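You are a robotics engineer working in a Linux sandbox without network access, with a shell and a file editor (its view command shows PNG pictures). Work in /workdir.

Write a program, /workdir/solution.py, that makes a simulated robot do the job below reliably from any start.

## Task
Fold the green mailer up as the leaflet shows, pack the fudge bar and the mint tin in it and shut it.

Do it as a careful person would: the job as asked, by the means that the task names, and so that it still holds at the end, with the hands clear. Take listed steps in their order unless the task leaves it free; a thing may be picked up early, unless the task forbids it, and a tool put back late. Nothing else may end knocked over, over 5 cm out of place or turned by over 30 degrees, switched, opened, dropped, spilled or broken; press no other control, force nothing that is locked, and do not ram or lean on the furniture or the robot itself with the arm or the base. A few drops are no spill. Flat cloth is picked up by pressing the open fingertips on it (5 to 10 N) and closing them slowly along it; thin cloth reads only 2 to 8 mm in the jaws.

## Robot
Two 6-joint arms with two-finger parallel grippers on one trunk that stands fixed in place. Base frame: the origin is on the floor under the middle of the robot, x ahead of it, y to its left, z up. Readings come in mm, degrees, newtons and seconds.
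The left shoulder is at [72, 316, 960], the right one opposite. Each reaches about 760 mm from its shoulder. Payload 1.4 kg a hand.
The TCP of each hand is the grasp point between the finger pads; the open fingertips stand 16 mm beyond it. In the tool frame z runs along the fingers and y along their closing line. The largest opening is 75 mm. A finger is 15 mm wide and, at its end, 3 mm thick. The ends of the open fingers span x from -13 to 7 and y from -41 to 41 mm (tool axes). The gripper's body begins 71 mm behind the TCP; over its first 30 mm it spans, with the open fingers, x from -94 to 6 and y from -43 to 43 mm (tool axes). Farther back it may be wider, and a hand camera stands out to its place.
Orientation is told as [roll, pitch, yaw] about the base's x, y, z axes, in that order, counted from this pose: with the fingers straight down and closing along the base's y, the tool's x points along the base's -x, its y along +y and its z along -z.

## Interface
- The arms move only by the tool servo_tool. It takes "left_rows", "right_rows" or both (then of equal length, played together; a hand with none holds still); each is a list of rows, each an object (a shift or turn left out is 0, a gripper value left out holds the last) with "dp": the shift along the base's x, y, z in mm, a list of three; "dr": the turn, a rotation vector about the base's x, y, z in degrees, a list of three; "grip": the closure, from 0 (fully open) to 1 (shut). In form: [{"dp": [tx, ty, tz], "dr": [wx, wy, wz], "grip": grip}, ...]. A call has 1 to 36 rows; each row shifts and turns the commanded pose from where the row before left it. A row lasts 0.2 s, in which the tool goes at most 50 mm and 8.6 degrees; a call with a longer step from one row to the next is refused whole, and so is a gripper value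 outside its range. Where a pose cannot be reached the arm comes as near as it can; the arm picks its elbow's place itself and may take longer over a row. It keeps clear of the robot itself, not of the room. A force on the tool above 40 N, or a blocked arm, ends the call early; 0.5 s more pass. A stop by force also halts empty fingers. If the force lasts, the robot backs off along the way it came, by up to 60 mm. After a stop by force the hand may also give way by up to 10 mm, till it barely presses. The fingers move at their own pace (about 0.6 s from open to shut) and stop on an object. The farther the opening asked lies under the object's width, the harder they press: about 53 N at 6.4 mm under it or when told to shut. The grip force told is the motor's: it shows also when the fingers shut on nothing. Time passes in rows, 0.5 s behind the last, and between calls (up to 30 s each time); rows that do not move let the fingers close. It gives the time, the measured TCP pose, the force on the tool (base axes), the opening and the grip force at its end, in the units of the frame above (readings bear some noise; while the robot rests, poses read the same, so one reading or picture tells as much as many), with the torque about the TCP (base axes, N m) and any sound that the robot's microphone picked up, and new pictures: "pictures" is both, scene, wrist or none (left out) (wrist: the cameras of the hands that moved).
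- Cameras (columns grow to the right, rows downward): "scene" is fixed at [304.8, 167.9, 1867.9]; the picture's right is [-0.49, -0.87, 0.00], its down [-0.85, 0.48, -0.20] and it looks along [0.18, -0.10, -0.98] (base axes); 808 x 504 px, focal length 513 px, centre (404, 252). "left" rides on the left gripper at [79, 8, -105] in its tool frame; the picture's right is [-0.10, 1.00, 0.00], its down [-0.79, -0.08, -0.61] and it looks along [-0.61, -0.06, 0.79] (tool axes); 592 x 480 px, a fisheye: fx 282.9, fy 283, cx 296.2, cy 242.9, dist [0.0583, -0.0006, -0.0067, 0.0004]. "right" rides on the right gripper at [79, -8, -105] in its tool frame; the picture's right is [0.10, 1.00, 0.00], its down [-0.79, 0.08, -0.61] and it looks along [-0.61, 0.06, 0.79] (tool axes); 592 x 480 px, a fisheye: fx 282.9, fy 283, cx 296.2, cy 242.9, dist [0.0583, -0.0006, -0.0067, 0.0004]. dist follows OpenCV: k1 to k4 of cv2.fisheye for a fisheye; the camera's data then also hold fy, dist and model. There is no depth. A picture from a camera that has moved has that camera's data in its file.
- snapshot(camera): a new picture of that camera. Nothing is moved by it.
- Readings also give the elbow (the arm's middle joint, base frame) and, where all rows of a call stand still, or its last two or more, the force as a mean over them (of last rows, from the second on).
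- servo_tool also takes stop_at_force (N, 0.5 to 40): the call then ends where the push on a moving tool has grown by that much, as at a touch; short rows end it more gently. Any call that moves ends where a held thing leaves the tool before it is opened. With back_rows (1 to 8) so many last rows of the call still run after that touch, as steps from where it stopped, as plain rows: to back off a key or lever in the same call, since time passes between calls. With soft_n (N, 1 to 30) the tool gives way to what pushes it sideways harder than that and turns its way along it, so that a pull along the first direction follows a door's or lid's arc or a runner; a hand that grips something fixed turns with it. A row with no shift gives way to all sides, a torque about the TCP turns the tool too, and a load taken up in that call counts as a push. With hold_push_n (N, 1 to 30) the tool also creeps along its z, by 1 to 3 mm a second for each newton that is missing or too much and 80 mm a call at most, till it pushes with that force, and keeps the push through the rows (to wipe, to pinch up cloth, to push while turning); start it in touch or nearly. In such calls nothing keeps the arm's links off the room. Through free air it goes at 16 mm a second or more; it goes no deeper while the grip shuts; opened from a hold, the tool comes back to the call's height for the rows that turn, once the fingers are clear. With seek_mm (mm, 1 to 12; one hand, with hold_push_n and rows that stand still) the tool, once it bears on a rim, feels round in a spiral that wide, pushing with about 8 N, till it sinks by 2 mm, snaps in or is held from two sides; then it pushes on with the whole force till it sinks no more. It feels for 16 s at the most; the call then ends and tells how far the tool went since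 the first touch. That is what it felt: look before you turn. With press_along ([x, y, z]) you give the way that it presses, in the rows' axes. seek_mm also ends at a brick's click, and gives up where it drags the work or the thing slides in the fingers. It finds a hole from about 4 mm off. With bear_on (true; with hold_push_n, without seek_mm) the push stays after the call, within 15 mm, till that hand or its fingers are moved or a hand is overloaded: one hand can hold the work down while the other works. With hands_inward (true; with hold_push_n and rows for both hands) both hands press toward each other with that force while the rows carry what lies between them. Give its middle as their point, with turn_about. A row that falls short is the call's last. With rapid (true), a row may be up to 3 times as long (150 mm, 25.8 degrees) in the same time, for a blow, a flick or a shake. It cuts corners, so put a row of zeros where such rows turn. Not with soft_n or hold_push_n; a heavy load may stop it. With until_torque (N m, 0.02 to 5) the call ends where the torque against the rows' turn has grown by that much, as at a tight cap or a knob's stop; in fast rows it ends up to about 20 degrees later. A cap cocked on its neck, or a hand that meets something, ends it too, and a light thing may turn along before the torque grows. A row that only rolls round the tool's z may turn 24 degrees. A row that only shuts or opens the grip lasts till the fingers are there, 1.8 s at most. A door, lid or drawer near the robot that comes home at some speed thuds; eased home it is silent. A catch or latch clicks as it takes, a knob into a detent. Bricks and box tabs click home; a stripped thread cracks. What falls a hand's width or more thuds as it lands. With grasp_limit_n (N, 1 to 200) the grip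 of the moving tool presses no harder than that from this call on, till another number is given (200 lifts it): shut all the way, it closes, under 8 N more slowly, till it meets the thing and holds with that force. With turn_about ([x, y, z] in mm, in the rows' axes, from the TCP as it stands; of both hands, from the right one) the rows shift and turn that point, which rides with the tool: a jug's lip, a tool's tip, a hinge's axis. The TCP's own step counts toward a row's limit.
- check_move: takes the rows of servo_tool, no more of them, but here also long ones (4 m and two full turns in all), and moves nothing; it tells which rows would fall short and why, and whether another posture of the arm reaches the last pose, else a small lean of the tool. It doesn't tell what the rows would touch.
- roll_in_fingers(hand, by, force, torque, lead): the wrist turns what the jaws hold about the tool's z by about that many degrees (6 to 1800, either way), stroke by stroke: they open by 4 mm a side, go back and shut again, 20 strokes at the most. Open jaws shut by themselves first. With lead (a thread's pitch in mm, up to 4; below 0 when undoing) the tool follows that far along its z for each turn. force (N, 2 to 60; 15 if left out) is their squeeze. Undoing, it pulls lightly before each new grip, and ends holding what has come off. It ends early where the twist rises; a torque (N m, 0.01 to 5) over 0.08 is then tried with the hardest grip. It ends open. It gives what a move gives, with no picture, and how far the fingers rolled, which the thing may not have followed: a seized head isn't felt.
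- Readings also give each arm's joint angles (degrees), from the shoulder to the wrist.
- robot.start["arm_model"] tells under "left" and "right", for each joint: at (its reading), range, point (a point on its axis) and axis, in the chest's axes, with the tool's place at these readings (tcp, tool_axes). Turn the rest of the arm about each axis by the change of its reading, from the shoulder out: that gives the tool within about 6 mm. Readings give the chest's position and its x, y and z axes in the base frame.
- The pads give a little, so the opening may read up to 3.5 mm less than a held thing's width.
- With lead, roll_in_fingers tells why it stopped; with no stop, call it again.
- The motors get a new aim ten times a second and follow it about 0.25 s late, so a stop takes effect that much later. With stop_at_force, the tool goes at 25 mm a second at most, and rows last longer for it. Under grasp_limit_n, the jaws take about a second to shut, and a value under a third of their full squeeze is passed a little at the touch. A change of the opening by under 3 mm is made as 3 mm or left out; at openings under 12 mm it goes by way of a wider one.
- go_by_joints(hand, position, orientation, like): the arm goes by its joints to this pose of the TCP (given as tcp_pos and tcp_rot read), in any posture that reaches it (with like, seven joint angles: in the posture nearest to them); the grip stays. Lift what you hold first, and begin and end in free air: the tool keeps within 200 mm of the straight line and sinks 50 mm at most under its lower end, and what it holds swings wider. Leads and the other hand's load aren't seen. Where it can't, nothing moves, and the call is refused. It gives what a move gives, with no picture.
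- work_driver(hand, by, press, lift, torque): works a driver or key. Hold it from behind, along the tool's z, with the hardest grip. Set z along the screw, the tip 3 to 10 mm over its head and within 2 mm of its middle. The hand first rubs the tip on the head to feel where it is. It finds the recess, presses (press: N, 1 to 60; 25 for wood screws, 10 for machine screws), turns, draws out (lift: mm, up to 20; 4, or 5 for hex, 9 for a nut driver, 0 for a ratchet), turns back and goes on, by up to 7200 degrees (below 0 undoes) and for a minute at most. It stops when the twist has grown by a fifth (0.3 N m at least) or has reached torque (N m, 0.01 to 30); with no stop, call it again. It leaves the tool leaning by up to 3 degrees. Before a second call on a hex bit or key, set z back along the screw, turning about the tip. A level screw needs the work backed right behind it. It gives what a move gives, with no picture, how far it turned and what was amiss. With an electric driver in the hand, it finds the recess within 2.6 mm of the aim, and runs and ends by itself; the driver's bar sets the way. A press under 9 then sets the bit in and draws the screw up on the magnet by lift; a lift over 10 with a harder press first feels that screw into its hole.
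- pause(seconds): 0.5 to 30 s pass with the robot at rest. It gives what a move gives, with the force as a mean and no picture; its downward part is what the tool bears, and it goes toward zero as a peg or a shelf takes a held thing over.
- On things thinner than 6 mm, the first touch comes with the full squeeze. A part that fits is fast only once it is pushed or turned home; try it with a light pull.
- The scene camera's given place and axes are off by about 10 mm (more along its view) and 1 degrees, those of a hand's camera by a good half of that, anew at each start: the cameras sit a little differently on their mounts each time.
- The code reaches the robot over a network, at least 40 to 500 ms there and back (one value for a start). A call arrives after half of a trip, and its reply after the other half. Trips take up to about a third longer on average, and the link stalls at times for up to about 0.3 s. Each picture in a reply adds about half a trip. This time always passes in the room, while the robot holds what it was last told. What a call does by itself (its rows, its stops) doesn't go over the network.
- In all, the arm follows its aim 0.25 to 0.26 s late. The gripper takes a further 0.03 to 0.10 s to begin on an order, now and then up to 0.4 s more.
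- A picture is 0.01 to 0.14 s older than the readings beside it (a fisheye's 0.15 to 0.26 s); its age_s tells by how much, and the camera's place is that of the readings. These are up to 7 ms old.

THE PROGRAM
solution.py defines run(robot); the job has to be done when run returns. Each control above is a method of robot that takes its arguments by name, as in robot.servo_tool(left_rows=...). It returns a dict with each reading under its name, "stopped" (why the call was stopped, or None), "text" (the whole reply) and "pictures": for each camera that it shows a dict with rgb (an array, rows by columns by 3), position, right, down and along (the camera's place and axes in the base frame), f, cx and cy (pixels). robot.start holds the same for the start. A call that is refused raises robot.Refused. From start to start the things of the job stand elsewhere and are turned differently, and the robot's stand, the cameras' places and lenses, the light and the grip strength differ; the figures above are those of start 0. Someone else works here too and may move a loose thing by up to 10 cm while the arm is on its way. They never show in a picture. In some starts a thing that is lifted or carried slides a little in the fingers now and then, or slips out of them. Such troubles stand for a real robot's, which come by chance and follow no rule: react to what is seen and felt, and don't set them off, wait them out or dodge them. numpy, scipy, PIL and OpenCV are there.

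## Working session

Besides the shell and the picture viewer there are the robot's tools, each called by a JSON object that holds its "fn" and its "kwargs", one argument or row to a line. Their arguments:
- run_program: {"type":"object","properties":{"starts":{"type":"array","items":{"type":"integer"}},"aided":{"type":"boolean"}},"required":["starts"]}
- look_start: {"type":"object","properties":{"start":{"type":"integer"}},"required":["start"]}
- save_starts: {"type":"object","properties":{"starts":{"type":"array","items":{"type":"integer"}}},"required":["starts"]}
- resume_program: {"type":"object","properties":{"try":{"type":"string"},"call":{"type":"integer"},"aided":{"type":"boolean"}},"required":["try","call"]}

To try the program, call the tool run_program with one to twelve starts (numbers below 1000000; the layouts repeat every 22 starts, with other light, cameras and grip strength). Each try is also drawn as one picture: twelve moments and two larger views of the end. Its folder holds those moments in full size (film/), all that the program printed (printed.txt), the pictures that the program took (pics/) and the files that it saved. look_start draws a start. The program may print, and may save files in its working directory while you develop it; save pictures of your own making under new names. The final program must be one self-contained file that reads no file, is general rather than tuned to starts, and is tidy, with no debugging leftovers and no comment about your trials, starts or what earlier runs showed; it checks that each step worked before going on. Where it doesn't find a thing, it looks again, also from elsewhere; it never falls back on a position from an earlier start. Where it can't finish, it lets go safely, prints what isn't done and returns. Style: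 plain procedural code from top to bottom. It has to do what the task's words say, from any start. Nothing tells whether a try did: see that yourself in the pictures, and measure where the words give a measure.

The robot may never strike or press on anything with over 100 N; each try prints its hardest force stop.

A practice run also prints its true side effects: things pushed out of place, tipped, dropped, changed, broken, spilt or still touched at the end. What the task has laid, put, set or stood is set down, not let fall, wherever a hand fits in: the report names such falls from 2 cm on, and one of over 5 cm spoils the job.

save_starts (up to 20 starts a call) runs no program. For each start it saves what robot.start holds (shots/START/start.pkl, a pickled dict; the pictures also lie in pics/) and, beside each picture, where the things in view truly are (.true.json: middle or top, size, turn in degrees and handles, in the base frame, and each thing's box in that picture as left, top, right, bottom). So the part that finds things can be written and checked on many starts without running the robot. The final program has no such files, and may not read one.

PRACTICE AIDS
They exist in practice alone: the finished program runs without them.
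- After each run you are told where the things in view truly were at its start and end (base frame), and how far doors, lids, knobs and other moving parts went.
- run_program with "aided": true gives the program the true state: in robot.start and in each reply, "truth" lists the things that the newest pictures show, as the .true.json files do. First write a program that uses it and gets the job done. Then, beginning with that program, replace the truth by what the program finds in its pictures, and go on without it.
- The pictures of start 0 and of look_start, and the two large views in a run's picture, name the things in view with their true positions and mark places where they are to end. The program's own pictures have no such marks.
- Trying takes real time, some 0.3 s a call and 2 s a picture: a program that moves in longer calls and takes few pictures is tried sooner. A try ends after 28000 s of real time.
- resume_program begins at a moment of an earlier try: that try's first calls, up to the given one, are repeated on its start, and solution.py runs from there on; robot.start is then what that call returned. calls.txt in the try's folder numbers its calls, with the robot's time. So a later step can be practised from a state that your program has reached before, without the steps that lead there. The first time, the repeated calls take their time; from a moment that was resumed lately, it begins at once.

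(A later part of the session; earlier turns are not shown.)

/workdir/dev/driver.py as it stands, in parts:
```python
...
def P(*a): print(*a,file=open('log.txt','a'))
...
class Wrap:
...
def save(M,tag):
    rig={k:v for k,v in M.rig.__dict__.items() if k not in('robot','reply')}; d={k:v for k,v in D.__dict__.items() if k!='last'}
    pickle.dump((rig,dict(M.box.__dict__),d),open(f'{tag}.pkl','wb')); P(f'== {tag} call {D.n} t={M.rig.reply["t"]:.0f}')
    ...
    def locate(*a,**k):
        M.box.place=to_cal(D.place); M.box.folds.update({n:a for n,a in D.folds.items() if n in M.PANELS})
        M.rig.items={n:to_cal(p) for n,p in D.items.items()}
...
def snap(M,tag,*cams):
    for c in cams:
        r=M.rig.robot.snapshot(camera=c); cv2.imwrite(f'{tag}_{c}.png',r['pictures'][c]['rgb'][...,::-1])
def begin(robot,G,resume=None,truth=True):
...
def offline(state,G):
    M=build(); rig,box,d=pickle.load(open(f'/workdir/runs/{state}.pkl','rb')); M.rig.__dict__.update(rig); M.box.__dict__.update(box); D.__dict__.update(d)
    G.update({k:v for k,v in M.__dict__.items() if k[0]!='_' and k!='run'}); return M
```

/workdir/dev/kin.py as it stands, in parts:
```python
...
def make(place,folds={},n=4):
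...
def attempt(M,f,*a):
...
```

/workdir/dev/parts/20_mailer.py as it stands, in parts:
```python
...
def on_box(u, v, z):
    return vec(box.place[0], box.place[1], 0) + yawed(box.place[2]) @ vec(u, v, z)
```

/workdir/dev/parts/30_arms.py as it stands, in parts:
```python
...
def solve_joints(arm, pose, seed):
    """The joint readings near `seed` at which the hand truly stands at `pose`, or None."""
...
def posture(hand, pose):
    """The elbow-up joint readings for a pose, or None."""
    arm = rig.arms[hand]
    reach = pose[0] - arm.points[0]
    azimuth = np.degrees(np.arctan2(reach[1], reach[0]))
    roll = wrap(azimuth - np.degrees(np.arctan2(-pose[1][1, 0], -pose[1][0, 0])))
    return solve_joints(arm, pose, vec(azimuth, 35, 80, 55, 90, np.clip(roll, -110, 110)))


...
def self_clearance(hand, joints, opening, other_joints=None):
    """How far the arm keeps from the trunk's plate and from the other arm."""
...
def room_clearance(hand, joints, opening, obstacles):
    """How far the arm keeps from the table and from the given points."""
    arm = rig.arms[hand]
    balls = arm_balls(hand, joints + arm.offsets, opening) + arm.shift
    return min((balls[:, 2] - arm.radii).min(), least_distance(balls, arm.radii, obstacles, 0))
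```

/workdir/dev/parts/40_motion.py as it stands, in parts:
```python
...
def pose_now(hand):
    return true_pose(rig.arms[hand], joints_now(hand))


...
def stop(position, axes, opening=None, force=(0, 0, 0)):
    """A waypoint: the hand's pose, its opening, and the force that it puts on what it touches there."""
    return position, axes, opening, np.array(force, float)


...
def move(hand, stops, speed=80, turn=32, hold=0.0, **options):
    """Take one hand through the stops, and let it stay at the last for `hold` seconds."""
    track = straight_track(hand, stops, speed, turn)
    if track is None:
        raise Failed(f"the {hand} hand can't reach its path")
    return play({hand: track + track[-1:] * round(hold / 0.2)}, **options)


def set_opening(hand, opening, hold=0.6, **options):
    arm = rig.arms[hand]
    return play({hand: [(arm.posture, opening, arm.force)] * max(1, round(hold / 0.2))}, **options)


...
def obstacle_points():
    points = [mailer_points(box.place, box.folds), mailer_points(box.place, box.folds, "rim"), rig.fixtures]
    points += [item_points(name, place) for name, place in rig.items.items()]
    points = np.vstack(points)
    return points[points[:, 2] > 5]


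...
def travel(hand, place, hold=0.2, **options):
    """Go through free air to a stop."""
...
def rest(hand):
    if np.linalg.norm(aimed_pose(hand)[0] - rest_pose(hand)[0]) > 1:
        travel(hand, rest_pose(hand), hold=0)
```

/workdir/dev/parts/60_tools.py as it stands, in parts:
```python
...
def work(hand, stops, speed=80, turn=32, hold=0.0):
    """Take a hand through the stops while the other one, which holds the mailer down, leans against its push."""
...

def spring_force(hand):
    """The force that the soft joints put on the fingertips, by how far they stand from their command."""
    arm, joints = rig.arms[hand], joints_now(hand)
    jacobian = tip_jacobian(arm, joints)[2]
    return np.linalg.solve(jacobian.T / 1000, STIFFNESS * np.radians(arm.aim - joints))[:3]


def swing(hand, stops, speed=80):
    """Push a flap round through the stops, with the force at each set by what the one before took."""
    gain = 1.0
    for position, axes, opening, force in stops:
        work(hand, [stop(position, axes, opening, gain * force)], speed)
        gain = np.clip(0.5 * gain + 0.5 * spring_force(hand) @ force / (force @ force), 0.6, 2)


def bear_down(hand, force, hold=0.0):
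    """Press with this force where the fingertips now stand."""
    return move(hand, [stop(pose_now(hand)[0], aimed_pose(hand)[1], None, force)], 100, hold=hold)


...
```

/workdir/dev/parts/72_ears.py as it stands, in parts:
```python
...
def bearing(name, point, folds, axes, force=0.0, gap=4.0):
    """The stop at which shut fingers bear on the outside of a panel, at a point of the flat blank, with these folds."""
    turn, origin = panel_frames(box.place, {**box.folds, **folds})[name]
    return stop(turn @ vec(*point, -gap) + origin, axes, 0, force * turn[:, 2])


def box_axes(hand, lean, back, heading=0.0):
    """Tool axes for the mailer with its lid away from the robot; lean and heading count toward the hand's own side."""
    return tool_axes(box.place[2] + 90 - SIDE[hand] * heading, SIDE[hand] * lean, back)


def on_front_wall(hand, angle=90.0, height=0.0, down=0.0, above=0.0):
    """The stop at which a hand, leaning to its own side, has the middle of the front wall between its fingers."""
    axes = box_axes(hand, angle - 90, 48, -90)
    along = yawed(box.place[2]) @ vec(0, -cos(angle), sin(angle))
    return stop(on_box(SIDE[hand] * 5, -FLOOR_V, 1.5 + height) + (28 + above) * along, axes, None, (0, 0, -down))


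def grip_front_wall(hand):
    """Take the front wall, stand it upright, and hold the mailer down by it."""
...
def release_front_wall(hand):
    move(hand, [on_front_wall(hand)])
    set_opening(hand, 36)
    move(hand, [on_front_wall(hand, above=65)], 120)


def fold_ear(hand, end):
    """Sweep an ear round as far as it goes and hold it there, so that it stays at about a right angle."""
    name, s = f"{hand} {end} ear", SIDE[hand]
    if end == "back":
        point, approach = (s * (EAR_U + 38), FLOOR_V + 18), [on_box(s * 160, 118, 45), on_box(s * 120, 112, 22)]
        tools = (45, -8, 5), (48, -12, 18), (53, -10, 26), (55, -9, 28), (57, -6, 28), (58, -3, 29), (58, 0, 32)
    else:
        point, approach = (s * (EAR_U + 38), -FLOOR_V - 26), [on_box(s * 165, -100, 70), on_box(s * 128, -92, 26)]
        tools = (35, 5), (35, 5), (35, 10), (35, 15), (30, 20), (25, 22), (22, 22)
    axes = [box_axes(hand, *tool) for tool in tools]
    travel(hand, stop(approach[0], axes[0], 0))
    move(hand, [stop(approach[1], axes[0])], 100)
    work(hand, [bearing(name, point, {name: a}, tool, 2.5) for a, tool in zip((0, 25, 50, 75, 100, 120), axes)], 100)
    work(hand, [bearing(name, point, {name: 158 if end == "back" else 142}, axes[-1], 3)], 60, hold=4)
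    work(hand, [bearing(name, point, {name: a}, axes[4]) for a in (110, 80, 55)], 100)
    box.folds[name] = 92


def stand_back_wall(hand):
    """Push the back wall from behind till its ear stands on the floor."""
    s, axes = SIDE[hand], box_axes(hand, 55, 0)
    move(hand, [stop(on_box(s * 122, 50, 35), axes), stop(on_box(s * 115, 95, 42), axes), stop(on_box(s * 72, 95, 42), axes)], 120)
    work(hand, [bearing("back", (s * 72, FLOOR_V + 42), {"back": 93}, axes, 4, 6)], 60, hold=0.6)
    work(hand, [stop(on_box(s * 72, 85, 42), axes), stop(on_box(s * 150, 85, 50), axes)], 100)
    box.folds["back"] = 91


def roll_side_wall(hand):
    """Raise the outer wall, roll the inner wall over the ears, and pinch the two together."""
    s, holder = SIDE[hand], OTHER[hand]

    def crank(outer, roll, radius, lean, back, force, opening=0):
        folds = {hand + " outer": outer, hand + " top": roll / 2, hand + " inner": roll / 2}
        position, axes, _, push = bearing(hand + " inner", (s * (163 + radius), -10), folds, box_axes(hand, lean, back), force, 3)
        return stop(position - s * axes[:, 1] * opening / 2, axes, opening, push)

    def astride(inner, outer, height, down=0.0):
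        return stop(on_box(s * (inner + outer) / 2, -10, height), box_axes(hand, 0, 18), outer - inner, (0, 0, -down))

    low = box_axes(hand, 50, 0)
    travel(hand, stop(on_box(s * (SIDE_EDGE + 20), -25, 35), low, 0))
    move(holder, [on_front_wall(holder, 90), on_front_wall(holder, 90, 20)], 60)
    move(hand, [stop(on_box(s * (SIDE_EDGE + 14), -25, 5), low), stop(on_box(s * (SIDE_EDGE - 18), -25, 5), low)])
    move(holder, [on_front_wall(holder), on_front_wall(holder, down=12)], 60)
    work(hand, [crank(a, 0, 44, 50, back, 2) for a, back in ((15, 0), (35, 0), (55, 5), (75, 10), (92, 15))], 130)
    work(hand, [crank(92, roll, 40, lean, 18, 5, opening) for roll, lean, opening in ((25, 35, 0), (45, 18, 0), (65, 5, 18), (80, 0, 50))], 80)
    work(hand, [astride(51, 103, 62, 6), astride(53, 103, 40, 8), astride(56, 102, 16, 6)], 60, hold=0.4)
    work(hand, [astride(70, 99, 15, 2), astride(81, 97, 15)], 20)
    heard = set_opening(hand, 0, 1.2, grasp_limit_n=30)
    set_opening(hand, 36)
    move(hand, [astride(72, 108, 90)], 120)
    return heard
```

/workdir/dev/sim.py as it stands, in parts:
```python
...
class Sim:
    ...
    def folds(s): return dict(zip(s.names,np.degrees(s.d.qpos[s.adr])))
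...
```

```bash
cd /workdir; cut -c1-170 $(ls -d runs/* | tail -1)/log.txt | tail -n +10
```

```text
83 fold_back_wall:1010 r @27,99,38 e2,3,2 F1,2,2 w0 l @26,-36,4 e1,-1,-2 F-1,1,17 w0 B=46 
84 fold_back_wall:1011 r @30,81,55 e5,-5,9 F0,2,-2 w0 l @27,-35,3 e2,-0,-2 F-2,-2,18 w0 B=69 
85 fold_back_wall:1011 r @30,70,56 e5,-2,3 F-1,2,0 w0 l @26,-35,4 e1,-0,-1 F-2,-2,17 w0 B=79 
86 fold_back_wall:1011 r @32,56,52 e7,1,-2 F-0,3,-1 w0 l @27,-35,3 e2,-0,-2 F-1,-3,19 w0 B=93 
87 fold_back_wall:1011 r @31,40,51 e6,-0,-1 F3,4,1 w0 l @27,-35,3 e2,-0,-2 F-2,-3,18 w0 B=110 
88 fold_back_wall:1011 r @31,28,45 e6,-1,-2 F-0,4,-1 w0 l @27,-35,3 e2,-0,-2 F-2,-3,17 w0 B=125 
89 fold_back_wall:1011 r @31,20,38 e6,1,-1 F4,6,4 w0 l @26,-35,4 e1,-0,-2 F1,-0,19 w0 rbe=-2 B=136 lbe=-2 
90 fold_back_wall:1013 r @31,20,34 e-0,-0,-4 F-1,2,11 w0 rbe=-8 B=139 lbe=-8 
91 fold_back_wall:1015 l @26,-168,122 e1,3,-1 F2,1,-1 w0 
92 fold_back_wall:1017 r @32,18,29 e1,-1,-4 F0,4,15 w0 rbe=-16 B=144 lbe=-16 
93 fold_back_wall:1017 r @32,15,26 e0,-3,-3 F1,4,14 w0 box401,61,173 rbe=-22 B=146 lbe=-22 
94 fold_back_wall:1017 r @32,14,22 e0,-2,-4 F1,3,14 w0 rbe=-41 B=152 lbe=-41 
95 fold_back_wall:1018 r @30,30,35 e5,1,-5 F-1,0,-2 w0 box403,63,173 rbe=-20 B=126 lbe=-20 
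96 fold_back_wall:1019 l @28,-41,3 e3,-6,-2 F0,-2,19 w0 box403,64,173 
97 fold_back_wall:1020 r @28,126,59 e3,-0,-1 F-3,-2,-2 w0 l @28,-41,3 e3,-6,-2 F-0,-3,19 w0 B=90 
98 fold_back_wall:1022 r @26,-8,214 e1,0,6 F0,-2,3 w0 l @28,-40,3 e3,-5,-2 F-0,-2,19 w0 
99 fold_back_wall:1023 r @26,85,208 e1,-1,0 F-1,-2,-0 w0 l @28,-40,3 e3,-5,-2 F1,-3,19 w0 B=78 
100 fold_back_wall:1024 r @26,2,192 e1,1,2 F2,7,-2 w0 l @28,-40,3 e3,-5,-2 F0,-2,20 w0 
101 fold_back_wall:1025 l @26,-34,55 e1,1,-1 F-1,-0,-2 w0 
== back call 101 t=248
102 fold_front_wall:1031 l @-17,-143,56 e1,1,1 F6,2,1 w0 
103 fold_front_wall:1033 r @29,12,33 e2,0,4 F-2,-5,0 w0 
104 fold_front_wall:1034 r @32,15,2 e5,3,-3 F4,3,17 w0 
105 fold_front_wall:1035 l @-18,-109,4 e-1,-4,0 F-3,-3,0 w0 
106 fold_front_wall:1036 l @-20,-93,28 e-2,9,8 F-1,-2,-3 w0 r @34,14,2 e7,2,-3 F3,6,17 w0 F=37 
107 fold_front_wall:1036 l @-19,-88,34 e-2,6,-0 F-7,-5,-7 w0 r @34,13,3 e7,1,-2 F1,2,17 w0 box403,64,173/z1,t0 F=44 
108 fold_front_wall:1036 l @-19,-85,36 e-1,-3,-8 F-0,-5,-2 w0 r @34,14,3 e7,2,-2 F3,5,17 w0 box403,64,173 F=49 
109 fold_front_wall:1036 l @-18,-76,38 e-1,-8,-12 F-3,-6,-2 w0 r @34,14,2 e7,2,-2 F1,1,18 w0 F=60 
110 fold_front_wall:1036 l @-18,-62,37 e-0,-9,-14 F1,-5,-0 w0 r @34,14,2 e7,2,-3 F2,1,15 w0 box403,62,172 F=75 
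111 fold_front_wall:1036 l @-18,-51,33 e-0,-10,-15 F-1,-7,1 w0 r @34,14,2 e7,2,-3 F1,3,15 w0 F=96 
112 fold_front_wall:1036 l @-20,-39,33 e-2,-9,-9 F2,-5,4 w0 r @33,15,2 e6,3,-3 F-1,0,16 w0 box404,61,172 F=116 
113 fold_front_wall:1037 l @-19,-29,26 e-1,-8,-8 F-1,-7,7 w0 r @34,14,2 e7,2,-3 F1,3,16 w0 rfe=-5 F=137 lfe=-5 
114 fold_front_wall:1038 l @-16,-129,57 e2,2,-3 F2,2,-1 w0 r @33,16,2 e5,4,-3 F1,1,19 w0 rfe=-1 F=80 lfe=-1 
115 fold_front_wall:1039 r @28,14,81 e1,2,-4 F1,1,-2 w0 
116 fold_front_wall:1040 l @142,-244,189 e-3,1,-1 F-4,-0,2 w0 
117 turn_box:1052 r @42,-60,43 e2,-0,5 F-0,-3,1 w50 
118 turn_box:1053 r @41,-60,42 e1,-1,4 F-0,-2,1 w3 box404,63,172/z1,t0 F=86 
119 turn_box:1055 r @44,111,42 e-3,-4,4 F1,-1,0 w3 box410,-1,-92/z2,t1 F=84 
120 turn_box:1056 r @45,113,41 e-2,-2,3 F-0,-1,1 w50 box410,-1,-92 F=80 
121 turn_box:1057 r @48,133,78 e1,-1,-1 F-1,-2,-2 w50 
122 turn_box:1058 r @75,409,189 e2,-2,-1 F1,0,-1 w50 
== B call 122 t=303
123 grip_front_wall:1084 r @6,-71,91 e1,1,3 F-0,0,1 w40 
124 grip_front_wall:1085 r @5,-64,30 e0,-3,1 F-1,-1,0 w40 
125 grip_front_wall:1086 r @5,-64,30 e-0,-2,1 F-1,-1,1 w2 box411,-1,-92/z1,t0 
126 grip_front_wall:1087 r @6,-58,29 e1,-2,-0 F4,-5,13 w2 box411,-1,-92 F=89 
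Traceback (most recent call last):
  File "solution.py", line 10, in run
    grip_front_wall('right'); fold_ear('left','back'); fold_ear('left','front'); rest('left'); release_front_wall('right'); rest('right'); M.locate(); save(M,'lears')
                              ~~~~~~~~^^^^^^^^^^^^^^^
  File "main", line 1107, in fold_ear
  File "main", line 439, in travel
main.Failed: the left hand finds no way to its place
```

```bash
cd /workdir; python3 - <<'E'
p='dev/parts/60_tools.py'; s=open(p).read()
a=s.index('def spring_force'); b=s.index('def bear_down')
s=s[:a]+'''def swing(hand, stops, speed=80):
    """Push a flap round through the stops, each aimed farther by what the soft arm fell short at those before."""
    extra = np.zeros(3)
    for position, axes, opening, force in stops:
        work(hand, [stop(position + extra, axes, opening, force)], speed)
        extra = np.clip(extra + 0.6 * (position - pose_now(hand)[0]), -14, 14)


'''+s[b:]
open(p,'w').write(s)
E
cat > /tmp/k.py <<'E'
import sys; sys.path.insert(0,'/workdir/dev')
from driver import *
M=offline('040_start4/B',globals()); print(rig.table, rig.fixtures.min(0), rig.fixtures.max(0), box.place)
h='left'; o=obstacle_points()
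for p in ((-160,118,45),(-120,112,22)):
    j=posture(h,(on_box(*p),box_axes(h,45,-8,5))); print(j)
    if j is not None: print(room_clearance(h,j,0,o),room_clearance(h,j,75,o),room_clearance(h,j,0,rig.fixtures), self_clearance(h,j,0), rig.arms[h].opening)
E
python3 /tmp/k.py; cat dev/parts/57_table.py
```

```text
namespace(near=np.float64(245.0), far=np.int64(730), right=np.int64(-525), left=np.int64(605)) [ 730. -450.   20.] [730. 450. 320.] [417.9   6.8 -90.7]
None
[ 6.5 86.1 22.5 74.9 45.1  7.1]
15.88841552524502 -10.62826564247985 15.88841552524502 112.10000000000002 0.0
def map_table(views):
    """Find the table's near edge and ends, and the foot of the leaflet that stands at its back."""
    xs, ys = np.arange(120, 850, 5), np.arange(-750, 751, 5)
    grid = np.stack([*np.meshgrid(xs, ys, indexing="ij"), np.zeros((len(xs), len(ys)))], axis=-1)
    votes = np.zeros((2, len(xs), len(ys)))
    for view in views:
        pixels, sight = project(view, grid), grid - view.camera[0]
        weight = sample(view.clear, pixels) * (sight[..., 2] / np.linalg.norm(sight, axis=-1)) ** 4
        votes += weight * [sample(view.colour["table"], pixels) > 1, sample(view.colour["mailer"], pixels) < 1]
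    wood = votes[0] > 0.3 * votes[1] + 1e-3
    wood = cv2.morphologyEx(wood.astype(np.uint8), cv2.MORPH_OPEN, np.ones((5, 5))) > 0
    middle = np.abs(ys) < 450
    near = np.percentile(xs[wood[:, middle].argmax(axis=0)], 35)
    strip = wood[(xs > near + 20) & (xs < near + 220)].mean(axis=0) > 0.4
    behind = xs > near + 370
    blank = np.zeros(wood.shape, np.uint8)
    for rim, _, _ in mailer_faces(box.place, box.folds):
        cv2.fillPoly(blank, [((rim[:, 1::-1] - (ys[0], xs[0])) / 5).round().astype(np.int32)], 1)
    solid = ~wood & (cv2.dilate(blank, np.ones((5, 5))) == 0)
    solid = cv2.morphologyEx(solid.astype(np.uint8), cv2.MORPH_OPEN, np.ones((5, 25))) > 0
    rows = np.flatnonzero(behind & solid[:, np.abs(ys) < 380].any(axis=1))
    far = xs[rows[0]] if len(rows) else near + 430
    rig.table = SimpleNamespace(near=near, far=far, right=ys[strip].min(), left=ys[strip].max())
    rig.fixtures = np.mgrid[far:far + 1, -450:451:25, 20:321:25].reshape(3, -1).T.astype(float)
```

```bash
cd /workdir; python3 - <<'E'
p='dev/parts/72_ears.py'; s=open(p).read()
s=s.replace("[on_box(s * 160, 118, 45), on_box(s * 120, 112, 22)]","[on_box(s * 168, 98, 45), on_box(s * 122, 96, 20)]").replace("tools = (45, -8, 5), (48, -12, 18)","tools = (45, 4, 0), (48, -8, 16)")
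open(p,'w').write(s)
E
cat > /tmp/k.py <<'E'
import sys; sys.path.insert(0,'/workdir/dev')
from kin import *
for pl in([418,7,-90],[385,0,-90],[400,10,-86]):
    M=make(pl,{'front':80,'back':78,'left back ear':-25,'right back ear':-25}); print(pl)
    for h in M.HANDS:
        o=M.OTHER[h]
        print('  ',*[attempt(M,f,*a) for f,*a in((M.rest,h),(M.grip_front_wall,o),(M.fold_ear,h,'back'),(M.fold_ear,h,'front'),(M.release_front_wall,o))])
E
python3 /tmp/k.py
cat > solution.py <<'E'
import sys; sys.path.insert(0,'/workdir/dev')
from driver import *
def run(robot):
    M=begin(robot,globals(),'040_start4/B')
    try:
        grip_front_wall('right'); fold_ear('left','back'); fold_ear('left','front'); rest('left'); release_front_wall('right'); rest('right'); M.locate(); save(M,'lears')
        grip_front_wall('left'); fold_ear('right','front'); fold_ear('right','back'); stand_back_wall('right'); save(M,'ears')
        roll_side_wall('right'); save(M,'side')
    except Exception: P(traceback.format_exc()[-600:])
    snap(M,'end','scene','right')
E
```

```text
[418, 7, -90]
    j26r4/g99 j23l4/g82 j37l5/g37 j49r5/g94
   j20r4/g99 j41l3/g73 j23r4/g81 j39r5/g35 j48l5/g94
[385, 0, -90]
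    j26r4/g81 j24l4/g83 j34l3/g17 j43r3/g94
   j20r4/g99 j33l3/g42 j24r4/g83 j34r3/g17 j43l3/g94
[400, 10, -86]
    j26r4/g97 j24l4/g81 j33l3/g18 j48r5/g94
   j20r4/g99 j32l3/g44 j22r4/g84 j37r5/g37 j43l3/g94
```

{"fn": "resume_program", "kwargs": {
  "try": "040_start4",
  "call": 122,
  "aided": true
}}

```text
start 4: the program ran to its end; ended at 360 s after 21 calls; force stops 0; side effects: none; picture: runs/041_start4/film.png
truly, at the start (base frame, mm): green mailer middle [424.0, 114.0, 741.0], turned 94.0 degrees; fudge bar middle [496.0, 361.0, 749.0], turned 72.0 degrees; green mailer inside top [420.0, 114.0, 743.0], turned 94.0 degrees; mint tin middle [425.0, -365.0, 749.0], turned 31.0 degrees; chocolate mousse middle [300.0, -650.0, 769.0], turned -90.0 degrees; green mailer right inner wall middle [409.0, 308.0, 741.0], turned to 0.0 degrees (shut 90.0, open 0.0); green mailer right wall top middle [412.0, 274.0, 741.0], turned to 0.0 degrees (shut 90.0, open 0.0); green mailer right back ear middle [329.0, 223.0, 741.0], turned to 0.0 degrees (shut 90.0, open 0.0); green mailer right lid wing middle [241.0, 207.0, 741.0], turned to 0.0 degrees (shut 90.0, open 0.0); pistachio mousse middle [300.0, -725.0, 769.0], turned -90.0 degrees; green mailer right outer wall middle [414.0, 239.0, 741.0], turned to 0.0 degrees (shut 90.0, open 0.0); green mailer right front ear middle [502.0, 235.0, 741.0], turned to -0.0 degrees (shut 90.0, open 0.0); raspberry mousse middle [300.0, -800.0, 769.0], turned -90.0 degrees; red napkin middle [491.0, -750.0, 762.0], its own corners [[414.0, -772.0, 745.0], [484.0, -844.0, 741.0], [566.0, -836.0, 772.0], [409.0, -635.0, 744.0]], 18% lying open; green mailer lid middle [250.0, 102.0, 741.0], turned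 to -0.0 degrees (shut 90.0, open 0.0)
truly, at the end (base frame, mm): green mailer middle [412.0, 1.0, 741.0], turned -91.0 degrees; fudge bar middle [496.0, 361.0, 749.0], turned 72.0 degrees; green mailer inside top [416.0, 1.0, 743.0], turned -91.0 degrees; mint tin middle [425.0, -365.0, 749.0], turned 31.0 degrees; green mailer left inner wall middle [417.0, 195.0, 742.0], turned to 0.0 degrees (shut 90.0, open 0.0); green mailer right inner wall middle [407.0, -193.0, 742.0], turned to 0.0 degrees (shut 90.0, open 0.0); green mailer right front ear middle [347.0, -113.0, 771.0], turned to -1.1 degrees (shut 90.0, open 0.0); green mailer left wall top middle [416.0, 160.0, 742.0], turned to 0.0 degrees (shut 90.0, open 0.0); green mailer right wall top middle [408.0, -159.0, 742.0], turned to -0.1 degrees (shut 90.0, open 0.0); green mailer left front ear middle [377.0, 88.0, 776.0], turned to 97.9 degrees (shut 90.0, open 0.0); green mailer left outer wall middle [415.0, 126.0, 742.0], turned to 0.5 degrees (shut 90.0, open 0.0); green mailer right outer wall middle [409.0, -124.0, 742.0], turned to 0.0 degrees (shut 90.0, open 0.0); green mailer left lid wing middle [503.0, 104.0, 855.0], turned to 0.1 degrees (shut 90.0, open 0.0); green mailer right lid wing middle [498.0, -107.0, 855.0], turned to 0.1 degrees (shut 90.0, open 0.0); green mailer left back ear middle [455.0, 87.0, 777.0], turned to 94.8 degrees (shut 90.0, open 0.0); green mailer right back ear middle [482.0, -115.0, 768.0], turned to -20.0 degrees (shut 90.0, open 0.0)
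truly, parts that move: green mailer right inner wall turns from 90 (shut) to 0 (open) degrees: 0 at the start, 0 to 0 on the way, 0 at the end; green mailer right wall top turns from 90 (shut) to 0 (open) degrees: 0 at the start, -0.1 to 0 on the way, -0.1 at the end; green mailer right back ear turns from 90 (shut) to 0 (open) degrees: 0 at the start, -41.3 to 0 on the way, -20 at the end; green mailer right lid wing turns from 90 (shut) to 0 (open) degrees: 0 at the start, 0 to 0.1 on the way, 0.1 at the end; green mailer right outer wall turns from 90 (shut) to 0 (open) degrees: 0 at the start, 0 to 0.7 on the way, 0 at the end; green mailer right front ear turns from 90 (shut) to 0 (open) degrees: -0 at the start, -4.9 to -0 on the way, -1.1 at the end; green mailer lid turns from 90 (shut) to 0 (open) degrees: -0 at the start, -0.4 to 10.6 on the way, -0.4 at the end; green mailer front wall turns from 90 (shut) to 0 (open) degrees: 13.7 at the start, 13.7 to 137.3 on the way, 80 at the end
```

```bash
cd /workdir; cut -c1-170 $(ls -d runs/* | tail -1)/log.txt | tail -n +5
```

```text
127 fold_ear:1100 l @-169,96,46 e-1,-2,1 F-0,-0,1 w0 box410,-1,-92/z1,t0 
128 fold_ear:1101 l @-122,97,24 e0,1,4 F-0,-0,1 w0 box410,-1,-92 
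129 fold_ear:1102 l @-75,25,25 e1,-1,-2 F-1,-0,-4 w0 r @5,-60,29 e-0,-3,-1 F5,-4,13 w2 box410,-1,-92/z1,t0 B=82 lbe=119 
130 fold_ear:1103 l @-58,45,26 e-1,4,2 F-1,-2,1 w0 r @5,-60,29 e-0,-4,-1 F3,-1,11 w2 box411,-1,-92/z1,t0 B=74 lbe=164 
131 fold_ear:1104 l @-114,35,27 e2,1,1 F1,-1,3 w0 r @5,-60,29 e-0,-3,-1 F4,-2,12 w2 box411,0,-92/z1,t0 lbe=95 
132 fold_ear:1100 l @-164,-98,70 e1,2,0 F-0,1,-0 w0 
133 fold_ear:1101 l @-127,-93,27 e1,-1,1 F-1,-0,2 w0 box411,0,-92 
134 fold_ear:1102 l @-77,-24,25 e-1,-3,-2 F-5,0,1 w0 r @5,-60,28 e-0,-3,-1 F3,-2,11 w2 box411,-1,-92/z1,t0 lfe=130 
135 fold_ear:1103 l @-62,-28,27 e2,1,-1 F-1,1,-0 w0 r @4,-59,29 e-1,-3,-1 F2,-2,11 w2 lfe=169 
136 fold_ear:1104 l @-116,-30,24 e1,-2,-4 F1,2,-0 w0 r @4,-59,29 e-1,-3,-1 F3,-0,12 w2 lfe=98 
137 run:6 l @-318,-133,187 e3,-1,-3 F0,3,-1 w0 box411,0,-92/z1,t0 
138 release_front_wall:1085 r @2,-57,32 e-3,-1,2 F-1,0,0 w2 box412,1,-92/z1,t0 
139 release_front_wall:1086 r @3,-59,31 e-2,-3,1 F1,-0,-0 w36 box412,1,-91 F=80 
140 release_front_wall:1087 r @5,-58,94 e-0,-2,-1 F-0,-1,-2 w36 
141 run:6 r @336,-126,189 e-2,-2,-1 F-1,1,-1 w36 
== lears call 141 t=358
Traceback (most recent call last):
  File "solution.py", line 7, in run
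    grip_front_wall('left'); fold_ear('right','front'); fold_ear('right','back'); stand_back_wall('right'); save(M,'ears')
    ~~~~~~~~~~~~~~~^^^^^^^^
  File "main", line 1077, in grip_front_wall
  File "main", line 439, in travel
main.Failed: the left hand finds no way to its place
```

```bash
cd /workdir; cat > /tmp/k.py <<'E'
import sys; sys.path.insert(0,'/workdir/dev')
from driver import *
M=offline('041_start4/lears',globals()); print(box.place,box.folds)
h='left'; o=obstacle_points(); st=on_front_wall(h,box.folds['front'],above=60)
j=posture(h,st); print(j)
if j is not None: print(room_clearance(h,j,0,o),room_clearance(h,j,40,o), self_clearance(h,j,0), rig.arms[h].opening)
for s in ([0,35,80,55,90,-110],[0,50,90,-20,45,80],[0,50,90,20,45,-80]): print(solve_joints(rig.arms[h],st,vec(*s)))
print(rig.arms[h].limits.T,rig.arms[h].offsets,rig.arms['right'].offsets, posture('right',on_front_wall('right',80,above=60)))
E
python3 /tmp/k.py
```

```text
[419.8   8.9 -89.7] {'floor': 0.0, 'front': 80.0, 'back': 74.3, 'lid': -0.4, 'tuck': 1.1, 'left front ear': 97.9, 'left back ear': 94.8, 'left wing': 0.1, 'left outer': 0.5, 'left top': 0.0, 'left inner': 0.0, 'right front ear': -1.1, 'right back ear': -20.0, 'right wing': 0.1, 'right outer': 0.0, 'right top': -0.1, 'right inner': 0.0}
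None
[ 36.2  16.7 131.   -4.7  57.8 -45.8]
[ 36.2  16.7 131.   -4.7  57.8 -45.8]
[ 36.2  16.7 131.   -4.7  57.8 -45.8]
[[-148.  -88.    2.  -88.    2. -118.]
 [ 173.  118.  175.   88.  178.  118.]] [-1.4 -0.5  1.5 -2.4 -0.6 -1.9] [-0.6  0.9  0.1 -3.1 -2.7 -3.4] [ 37.2  17.5 129.5  -4.   60.7 -43.2]
```

```bash
cd /workdir; python3 - <<'E'
p='dev/parts/30_arms.py'; s=open(p).read()
s=s.replace("    return solve_joints(arm, pose, vec(azimuth, 35, 80, 55, 90, np.clip(roll, -110, 110)))","    return solve_joints(arm, pose, vec(SIDE[hand] * azimuth, 35, 90, 40, 80, SIDE[hand] * np.clip(roll, -100, 100)))")
open(p,'w').write(s)
p='dev/parts/72_ears.py'; s=open(p).read()
s=s.replace('{name: 158 if end == "back" else 142}','{name: 153 if end == "back" else 135}'); open(p,'w').write(s)
E
python3 /tmp/k.py | sed -n 2,3p
cat > solution.py <<'E'
import sys; sys.path.insert(0,'/workdir/dev')
from driver import *
def run(robot):
    M=begin(robot,globals(),'041_start4/lears')
    try:
        grip_front_wall('left'); fold_ear('right','front'); fold_ear('right','back'); stand_back_wall('right'); save(M,'ears')
        roll_side_wall('right'); save(M,'side')
    except Exception: P(traceback.format_exc()[-600:])
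    snap(M,'end','scene','right')
E
```

```text
[ 36.2  16.7 131.   -4.7  57.8 -45.8]
20.619880956630844 27.145678091497743 112.1 0.0
```

{"fn": "resume_program", "kwargs": {
  "try": "041_start4",
  "call": 141,
  "aided": true
}}

```text
start 4: the program ran to its end; ended at 435 s after 30 calls; force stops 0; side effects: favour front is still touched; favour right inner is still touched; picture: runs/042_start4/film.png
truly, at the start (base frame, mm): green mailer middle [424.0, 114.0, 741.0], turned 94.0 degrees; fudge bar middle [496.0, 361.0, 749.0], turned 72.0 degrees; green mailer inside top [420.0, 114.0, 743.0], turned 94.0 degrees; mint tin middle [425.0, -365.0, 749.0], turned 31.0 degrees; chocolate mousse middle [300.0, -650.0, 769.0], turned -90.0 degrees; green mailer right inner wall middle [409.0, 308.0, 741.0], turned to 0.0 degrees (shut 90.0, open 0.0); green mailer right wall top middle [412.0, 274.0, 741.0], turned to 0.0 degrees (shut 90.0, open 0.0); green mailer right back ear middle [329.0, 223.0, 741.0], turned to 0.0 degrees (shut 90.0, open 0.0); green mailer right lid wing middle [241.0, 207.0, 741.0], turned to 0.0 degrees (shut 90.0, open 0.0); pistachio mousse middle [300.0, -725.0, 769.0], turned -90.0 degrees; green mailer right outer wall middle [414.0, 239.0, 741.0], turned to 0.0 degrees (shut 90.0, open 0.0); green mailer right front ear middle [502.0, 235.0, 741.0], turned to -0.0 degrees (shut 90.0, open 0.0); raspberry mousse middle [300.0, -800.0, 769.0], turned -90.0 degrees; red napkin middle [491.0, -750.0, 762.0], its own corners [[414.0, -772.0, 745.0], [484.0, -844.0, 741.0], [566.0, -836.0, 772.0], [409.0, -635.0, 744.0]], 18% lying open; green mailer lid middle [250.0, 102.0, 741.0], turned to -0.0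 degrees (shut 90.0, open 0.0)
truly, at the end (base frame, mm): green mailer middle [415.0, 11.0, 741.0], turned -89.0 degrees; fudge bar middle [496.0, 361.0, 749.0], turned 72.0 degrees; green mailer inside top [419.0, 11.0, 743.0], turned -89.0 degrees; mint tin middle [425.0, -365.0, 749.0], turned 31.0 degrees; green mailer front wall middle [359.0, 10.0, 773.0], turned to 90.7 degrees (shut 90.0, open 0.0); green mailer right inner wall middle [417.0, -92.0, 811.0], turned to 64.1 degrees (shut 90.0, open 0.0); green mailer right wall top middle [417.0, -120.0, 795.0], turned to 38.2 degrees (shut 90.0, open 0.0); green mailer right front ear middle [386.0, -79.0, 771.0], turned to 89.5 degrees (shut 90.0, open 0.0); green mailer left front ear middle [383.0, 97.0, 771.0], turned to 97.9 degrees (shut 90.0, open 0.0); green mailer right outer wall middle [417.0, -101.0, 767.0], turned to 52.7 degrees (shut 90.0, open 0.0); green mailer right back ear middle [452.0, -79.0, 775.0], turned to 87.5 degrees (shut 90.0, open 0.0); green mailer right lid wing middle [491.0, -93.0, 859.0], turned to -1.2 degrees (shut 90.0, open 0.0); green mailer back wall middle [476.0, 12.0, 773.0], turned to 82.2 degrees (shut 90.0, open 0.0); green mailer left back ear middle [450.0, 99.0, 775.0], turned to 94.8 degrees (shut 90.0, open 0.0); green mailer left outer wall middle [414.0, 136.0, 742.0], turned to 0.3 degrees (shut 90.0, open 0.0); green mailer lid middle [489.0, 12.0, 858.0], turned to -0.9 degrees (shut 90.0, open 0.0)
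truly, parts that move: green mailer right inner wall turns from 90 (shut) to 0 (open) degrees: 0 at the start, 0 to 112.7 on the way, 64.1 at the end; green mailer right wall top turns from 90 (shut) to 0 (open) degrees: 0 at the start, -0.1 to 67.3 on the way, 38.2 at the end; green mailer right back ear turns from 90 (shut) to 0 (open) degrees: 0 at the start, -20.1 to 155.5 on the way, 87.5 at the end; green mailer right lid wing turns from 90 (shut) to 0 (open) degrees: 0 at the start, -6 to 0.8 on the way, -1.2 at the end; green mailer right outer wall turns from 90 (shut) to 0 (open) degrees: 0 at the start, 0 to 90.2 on the way, 52.7 at the end; green mailer right front ear turns from 90 (shut) to 0 (open) degrees: -0 at the start, -1.1 to 162.7 on the way, 89.5 at the end; green mailer lid turns from 90 (shut) to 0 (open) degrees: -0 at the start, -2.3 to -0 on the way, -0.9 at the end; green mailer left inner wall turns from 90 (shut) to 0 (open) degrees: 0 at the start, 0 to 0 on the way, 0 at the end
```

```bash
cd /workdir; cut -c1-190 $(ls -d runs/* | tail -1)/log.txt | tail -n +5
```

```text
146 fold_ear:1100 r @166,-100,72 e1,-0,2 F2,-3,1 w0 box413,1,-91/z1,t0 
147 fold_ear:1101 r @129,-92,29 e1,-0,3 F1,3,-2 w0 box413,1,-91 
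148 fold_ear:1102 r @75,-27,26 e-0,-6,-1 F1,3,-0 w0 l @-3,-57,29 e2,-0,-0 F-3,-1,13 w3 box413,1,-91/z1,t0 rfe=133 
149 fold_ear:1103 r @63,-31,28 e-4,-5,1 F2,-0,0 w0 l @-3,-57,29 e2,-0,-1 F-2,-2,11 w3 box413,1,-91 rfe=163 
150 fold_ear:1104 r @115,-30,27 e-1,-2,-1 F-2,4,-2 w0 l @-4,-56,28 e1,0,-1 F-2,-2,13 w3 box413,1,-91/z1,t0 rfe=94 
151 fold_ear:1100 r @167,96,48 e-1,-2,3 F-1,-3,0 w0 box413,1,-91 
152 fold_ear:1101 r @121,96,25 e-1,0,5 F0,0,1 w0 
153 fold_ear:1102 r @75,25,27 e-1,-2,-1 F1,1,-1 w0 l @-3,-58,28 e2,-1,-1 F-3,-0,14 w3 box413,1,-91/z1,t0 rbe=122 B=78 
154 fold_ear:1103 r @59,44,30 e0,4,6 F0,-0,1 w0 l @-3,-58,28 e2,-1,-1 F-3,-1,13 w3 box413,1,-91 rbe=156 B=68 
155 fold_ear:1104 r @115,33,29 e-1,-1,3 F-0,-3,2 w0 l @-3,-57,28 e2,-1,-1 F-3,-3,13 w3 rbe=90 
156 stand_back_wall:1111 r @86,99,42 e14,4,0 F5,-5,2 w0 box417,5,-88 B=72 
157 stand_back_wall:1112 r @85,67,44 e13,5,1 F5,1,0 w0 l @-5,-54,28 e-0,3,-1 F-1,-3,12 w3 box417,6,-88 rw=-6 L=-2 B=90 
158 stand_back_wall:1113 r @149,84,51 e-1,-1,1 F-0,-0,0 w0 l @-5,-53,28 e-0,3,-2 F-2,-0,11 w3 box418,7,-87/z1,t0 rw=-1 B=81 
== ears call 158 t=406
159 roll_side_wall:1130 r @243,-28,35 e-2,-3,0 F1,1,-0 w0 box418,6,-88/z1,t0 
160 roll_side_wall:1131 l @-6,-56,47 e-1,0,-3 F3,4,-3 w3 box413,5,-90/z10,t8 F=83 
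161 roll_side_wall:1132 r @216,-22,2 e9,3,-3 F4,2,-2 w0 box413,14,-89/z9,t5 ro=3 F=87 
162 roll_side_wall:1133 l @-13,-57,28 e-8,-1,-2 F-4,-1,15 w3 box414,13,-89/z1,t0 ri=2 rt=2 ro=1 F=91 
163 roll_side_wall:1134 r @91,-13,116 e-2,-3,1 F1,-1,-1 w0 l @-13,-57,28 e-8,-0,-2 F-6,-3,16 w3 box414,14,-89/z1,t0 ri=7 rt=8 ro=82 
164 roll_side_wall:1135 r @67,-16,77 e-6,-6,-3 F0,1,4 w50 l @-12,-57,27 e-7,-0,-2 F-4,-2,14 w3 box415,13,-89 ri=15 rt=62 ro=90 
165 roll_side_wall:1136 r @76,-20,7 e-3,-10,-9 F-1,-1,2 w47 l @-12,-56,28 e-7,1,-2 F-3,0,14 w3 ri=90 rt=66 ro=88 rfe=91 
166 roll_side_wall:1137 r @79,-14,14 e-10,-4,-1 F0,-4,1 w16 l @-12,-56,28 e-7,1,-2 F-4,-1,14 w3 box415,13,-89/z1,t0 ri=107 rfe=90 
167 roll_side_wall:1138 r @83,-14,14 e-6,-4,-1 F-2,1,1 w9 box415,12,-89 ri=113 ro=90 
168 roll_side_wall:1139 r @83,-14,15 e-6,-4,-0 F-3,1,-0 w36 ri=104 rt=61 
169 roll_side_wall:1140 r @87,-15,86 e-3,-5,-4 F1,0,-4 w36 box415,11,-89/z1,t0 ri=64 rt=38 rbe=88 ro=53 
== side call 169 t=433
```

```bash
cd /workdir
python3 - <<'E'
p='dev/parts/72_ears.py'; s=open(p).read()
a=s.index('def stand_back_wall'); b=s.index('def roll_side_wall')
s=s[:a]+'''def stand_back_wall(hand):
    """Push the lid from behind, by its wing, till the back wall's ears stand on the floor."""
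    s, axes = SIDE[hand], box_axes(hand, 58, 8)

    def behind(u, angle):
        return bearing(hand + " wing", (s * u, 185), {"back": angle, "lid": 0, hand + " wing": 0}, axes, gap=7)

    travel(hand, stop(*behind(172, 60)[:2], 0))
    move(hand, [behind(110, 60), behind(110, 80)], 100)
    move(hand, [behind(110, 100)], 50, hold=0.6)
    move(hand, [behind(110, 86), behind(172, 86)], 100)
    box.folds["back"] = 91


'''+s[b:]
s=s.replace("SIDE_EDGE - 18), -25, 5)","SIDE_EDGE - 9), -25, 5)")
s=s.replace('''    work(hand, [astride(70, 99, 15, 2), astride(81, 97, 15)], 20)
    heard = set_opening(hand, 0, 1.2, grasp_limit_n=30)
''','''    work(hand, [astride(70, 99, 22, 2), astride(81, 97, 24)], 20)
    heard = set_opening(hand, 0, 1.2, grasp_limit_n=20)
    heard += move(hand, [stop(*astride(81, 97, 20)[:2], None, (0, 0, -22))], 40, hold=0.6)
    move(hand, [stop(*astride(81, 97, 20)[:2])])
''').replace("astride(56, 102, 16, 6)","astride(56, 102, 24, 4)")
open(p,'w').write(s)
E
cat > solution.py <<'E'
import sys; sys.path.insert(0,'/workdir/dev')
from driver import *
def run(robot):
    M=begin(robot,globals(),'042_start4/ears')
    try:
        move('left',[on_front_wall('left',down=12)])
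        stand_back_wall('right'); save(M,'ears')
        roll_side_wall('right'); save(M,'side')
    except Exception: P(traceback.format_exc()[-600:])
    snap(M,'end','scene','right')
E
```

```text
(no output)
```

{"fn": "resume_program", "kwargs": {
  "try": "042_start4",
  "call": 158,
  "aided": true
}}

```text
start 4: the program ran to its end; ended at 451 s after 20 calls; force stops 0; side effects: favour front is still touched; picture: runs/043_start4/film.png
truly, at the start (base frame, mm): green mailer middle [424.0, 114.0, 741.0], turned 94.0 degrees; fudge bar middle [496.0, 361.0, 749.0], turned 72.0 degrees; green mailer inside top [420.0, 114.0, 743.0], turned 94.0 degrees; mint tin middle [425.0, -365.0, 749.0], turned 31.0 degrees; chocolate mousse middle [300.0, -650.0, 769.0], turned -90.0 degrees; green mailer right inner wall middle [409.0, 308.0, 741.0], turned to 0.0 degrees (shut 90.0, open 0.0); green mailer right wall top middle [412.0, 274.0, 741.0], turned to 0.0 degrees (shut 90.0, open 0.0); green mailer right back ear middle [329.0, 223.0, 741.0], turned to 0.0 degrees (shut 90.0, open 0.0); green mailer right lid wing middle [241.0, 207.0, 741.0], turned to 0.0 degrees (shut 90.0, open 0.0); pistachio mousse middle [300.0, -725.0, 769.0], turned -90.0 degrees; green mailer right outer wall middle [414.0, 239.0, 741.0], turned to 0.0 degrees (shut 90.0, open 0.0); green mailer right front ear middle [502.0, 235.0, 741.0], turned to -0.0 degrees (shut 90.0, open 0.0); raspberry mousse middle [300.0, -800.0, 769.0], turned -90.0 degrees; red napkin middle [491.0, -750.0, 762.0], its own corners [[414.0, -772.0, 745.0], [484.0, -844.0, 741.0], [566.0, -836.0, 772.0], [409.0, -635.0, 744.0]], 18% lying open; green mailer lid middle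 [250.0, 102.0, 741.0], turned to -0.0 degrees (shut 90.0, open 0.0)
truly, at the end (base frame, mm): green mailer middle [419.0, 12.0, 742.0], turned -86.0 degrees; fudge bar middle [496.0, 361.0, 749.0], turned 72.0 degrees; green mailer inside top [423.0, 12.0, 743.0], turned -86.0 degrees; mint tin middle [425.0, -365.0, 749.0], turned 31.0 degrees; green mailer front wall middle [362.0, 8.0, 773.0], turned to 90.5 degrees (shut 90.0, open 0.0); green mailer right wall top middle [425.0, -78.0, 806.0], turned to 69.4 degrees (shut 90.0, open 0.0); green mailer right inner wall middle [425.0, -74.0, 776.0], turned to 109.2 degrees (shut 90.0, open 0.0); green mailer right outer wall middle [425.0, -81.0, 773.0], turned to 89.9 degrees (shut 90.0, open 0.0); green mailer right front ear middle [394.0, -80.0, 771.0], turned to 89.5 degrees (shut 90.0, open 0.0); green mailer left front ear middle [381.0, 96.0, 771.0], turned to 97.9 degrees (shut 90.0, open 0.0); green mailer right lid wing middle [488.0, -89.0, 860.0], turned to 1.3 degrees (shut 90.0, open 0.0); green mailer right back ear middle [458.0, -76.0, 773.0], turned to 89.5 degrees (shut 90.0, open 0.0); green mailer back wall middle [477.0, 16.0, 773.0], turned to 86.6 degrees (shut 90.0, open 0.0); green mailer left back ear middle [446.0, 102.0, 773.0], turned to 94.7 degrees (shut 90.0, open 0.0); green mailer lid middle [481.0, 16.0, 859.0], turned to 0.6 degrees (shut 90.0, open 0.0); green mailer left outer wall middle [410.0, 136.0, 742.0], turned to 0.3 degrees (shut 90.0, open 0.0)
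truly, parts that move: green mailer right inner wall turns from 90 (shut) to 0 (open) degrees: 0 at the start, -0.1 to 110 on the way, 109.2 at the end; green mailer right wall top turns from 90 (shut) to 0 (open) degrees: 0 at the start, -0.1 to 96.5 on the way, 69.4 at the end; green mailer right back ear turns from 90 (shut) to 0 (open) degrees: 0 at the start, -20 to 155.5 on the way, 89.5 at the end; green mailer right lid wing turns from 90 (shut) to 0 (open) degrees: 0 at the start, -6 to 5.1 on the way, 1.3 at the end; green mailer right outer wall turns from 90 (shut) to 0 (open) degrees: 0 at the start, 0 to 90 on the way, 89.9 at the end; green mailer right front ear turns from 90 (shut) to 0 (open) degrees: -0 at the start, -1.1 to 162.7 on the way, 89.5 at the end; green mailer lid turns from 90 (shut) to 0 (open) degrees: -0 at the start, -2.3 to 3.3 on the way, 0.6 at the end; green mailer left inner wall turns from 90 (shut) to 0 (open) degrees: 0 at the start, 0 to 0 on the way, 0 at the end
```

```bash
cd /workdir; cut -c1-190 $(ls -d runs/* | tail -1)/log.txt
```

```text
159 run:6 l @-3,-58,28 e2,-1,-2 F-2,-1,14 w3 box418,6,-88/z1,t0 
160 stand_back_wall:1115 r @171,127,108 e-1,-1,-0 F-1,-3,0 w0 box418,6,-88 
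161 stand_back_wall:1116 r @110,87,126 e-0,-0,-0 F1,7,-1 w0 box418,6,-88/z1,t0 
162 stand_back_wall:1117 r @110,45,130 e0,3,1 F1,2,-1 w0 box418,6,-88/z3,t2 rw=5 L=3 B=92 F=92 
163 stand_back_wall:1118 r @171,73,130 e-1,-1,1 F-2,-6,0 w0 box418,6,-88/z1,t0 rw=1 L=1 F=90 
== ears call 163 t=418
164 roll_side_wall:1135 r @244,-23,38 e-1,2,3 F0,3,-2 w0 box418,6,-88 
165 roll_side_wall:1136 l @-3,-59,48 e2,-2,-2 F-0,-0,-2 w3 box416,9,-87/z10,t8 B=88 F=82 
166 roll_side_wall:1137 r @221,-24,2 e5,1,-3 F2,1,-1 w0 box416,11,-87/z10,t7 ro=2 
167 roll_side_wall:1138 l @-7,-60,28 e-2,-3,-2 F-4,1,14 w3 box416,10,-87/z1,t0 rt=2 F=90 
168 roll_side_wall:1139 r @90,-12,116 e-4,-2,1 F1,4,-1 w0 l @-7,-59,27 e-2,-2,-2 F-4,-2,13 w3 box418,12,-86 ri=7 rt=7 ro=86 
169 roll_side_wall:1140 r @68,-17,73 e-4,-7,-6 F1,-4,3 w50 l @-7,-58,28 e-2,-2,-2 F-4,-3,13 w3 ri=13 rt=72 
170 roll_side_wall:1141 r @76,-17,20 e-3,-7,-4 F-0,-1,2 w46 l @-7,-58,28 e-2,-1,-2 F-3,-1,13 w3 ri=51 rt=94 ro=89 rfe=90 
171 roll_side_wall:1142 r @83,-14,20 e-6,-4,-4 F1,-3,1 w23 l @-7,-58,28 e-2,-1,-2 F-3,-0,11 w3 ri=65 rt=96 
172 roll_side_wall:1143 r @84,-14,21 e-5,-4,-3 F-0,-1,2 w20 ri=78 rt=87 
173 roll_side_wall:1144 r @84,-17,19 e-5,-7,-1 F2,-1,22 w19 ri=84 rt=83 B=87 
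174 roll_side_wall:1145 r @88,-14,22 e-1,-4,2 F-1,1,1 w9 box419,12,-86 ri=110 rt=70 
175 roll_side_wall:1146 r @89,-13,22 e-0,-3,2 F1,-1,0 w36 box419,12,-86/z1,t0 
176 roll_side_wall:1147 r @91,-13,86 e1,-3,-4 F0,-0,-3 w36 
== side call 176 t=450
```

```bash
cd /workdir; grep -i -n "click\|sound\|heard" runs/043_start4/printed.txt runs/043_start4/calls.txt | head; python3 - <<'E'
import cv2,numpy as np
a=cv2.imread('runs/043_start4/end_right.png'); b=cv2.imread('runs/043_start4/end_scene.png')
b=cv2.resize(b[150:330,270:490],(587,480),interpolation=cv2.INTER_CUBIC); cv2.imwrite('/tmp/a.png',np.hstack([a,b]))
E
```

```text
(no output)
```

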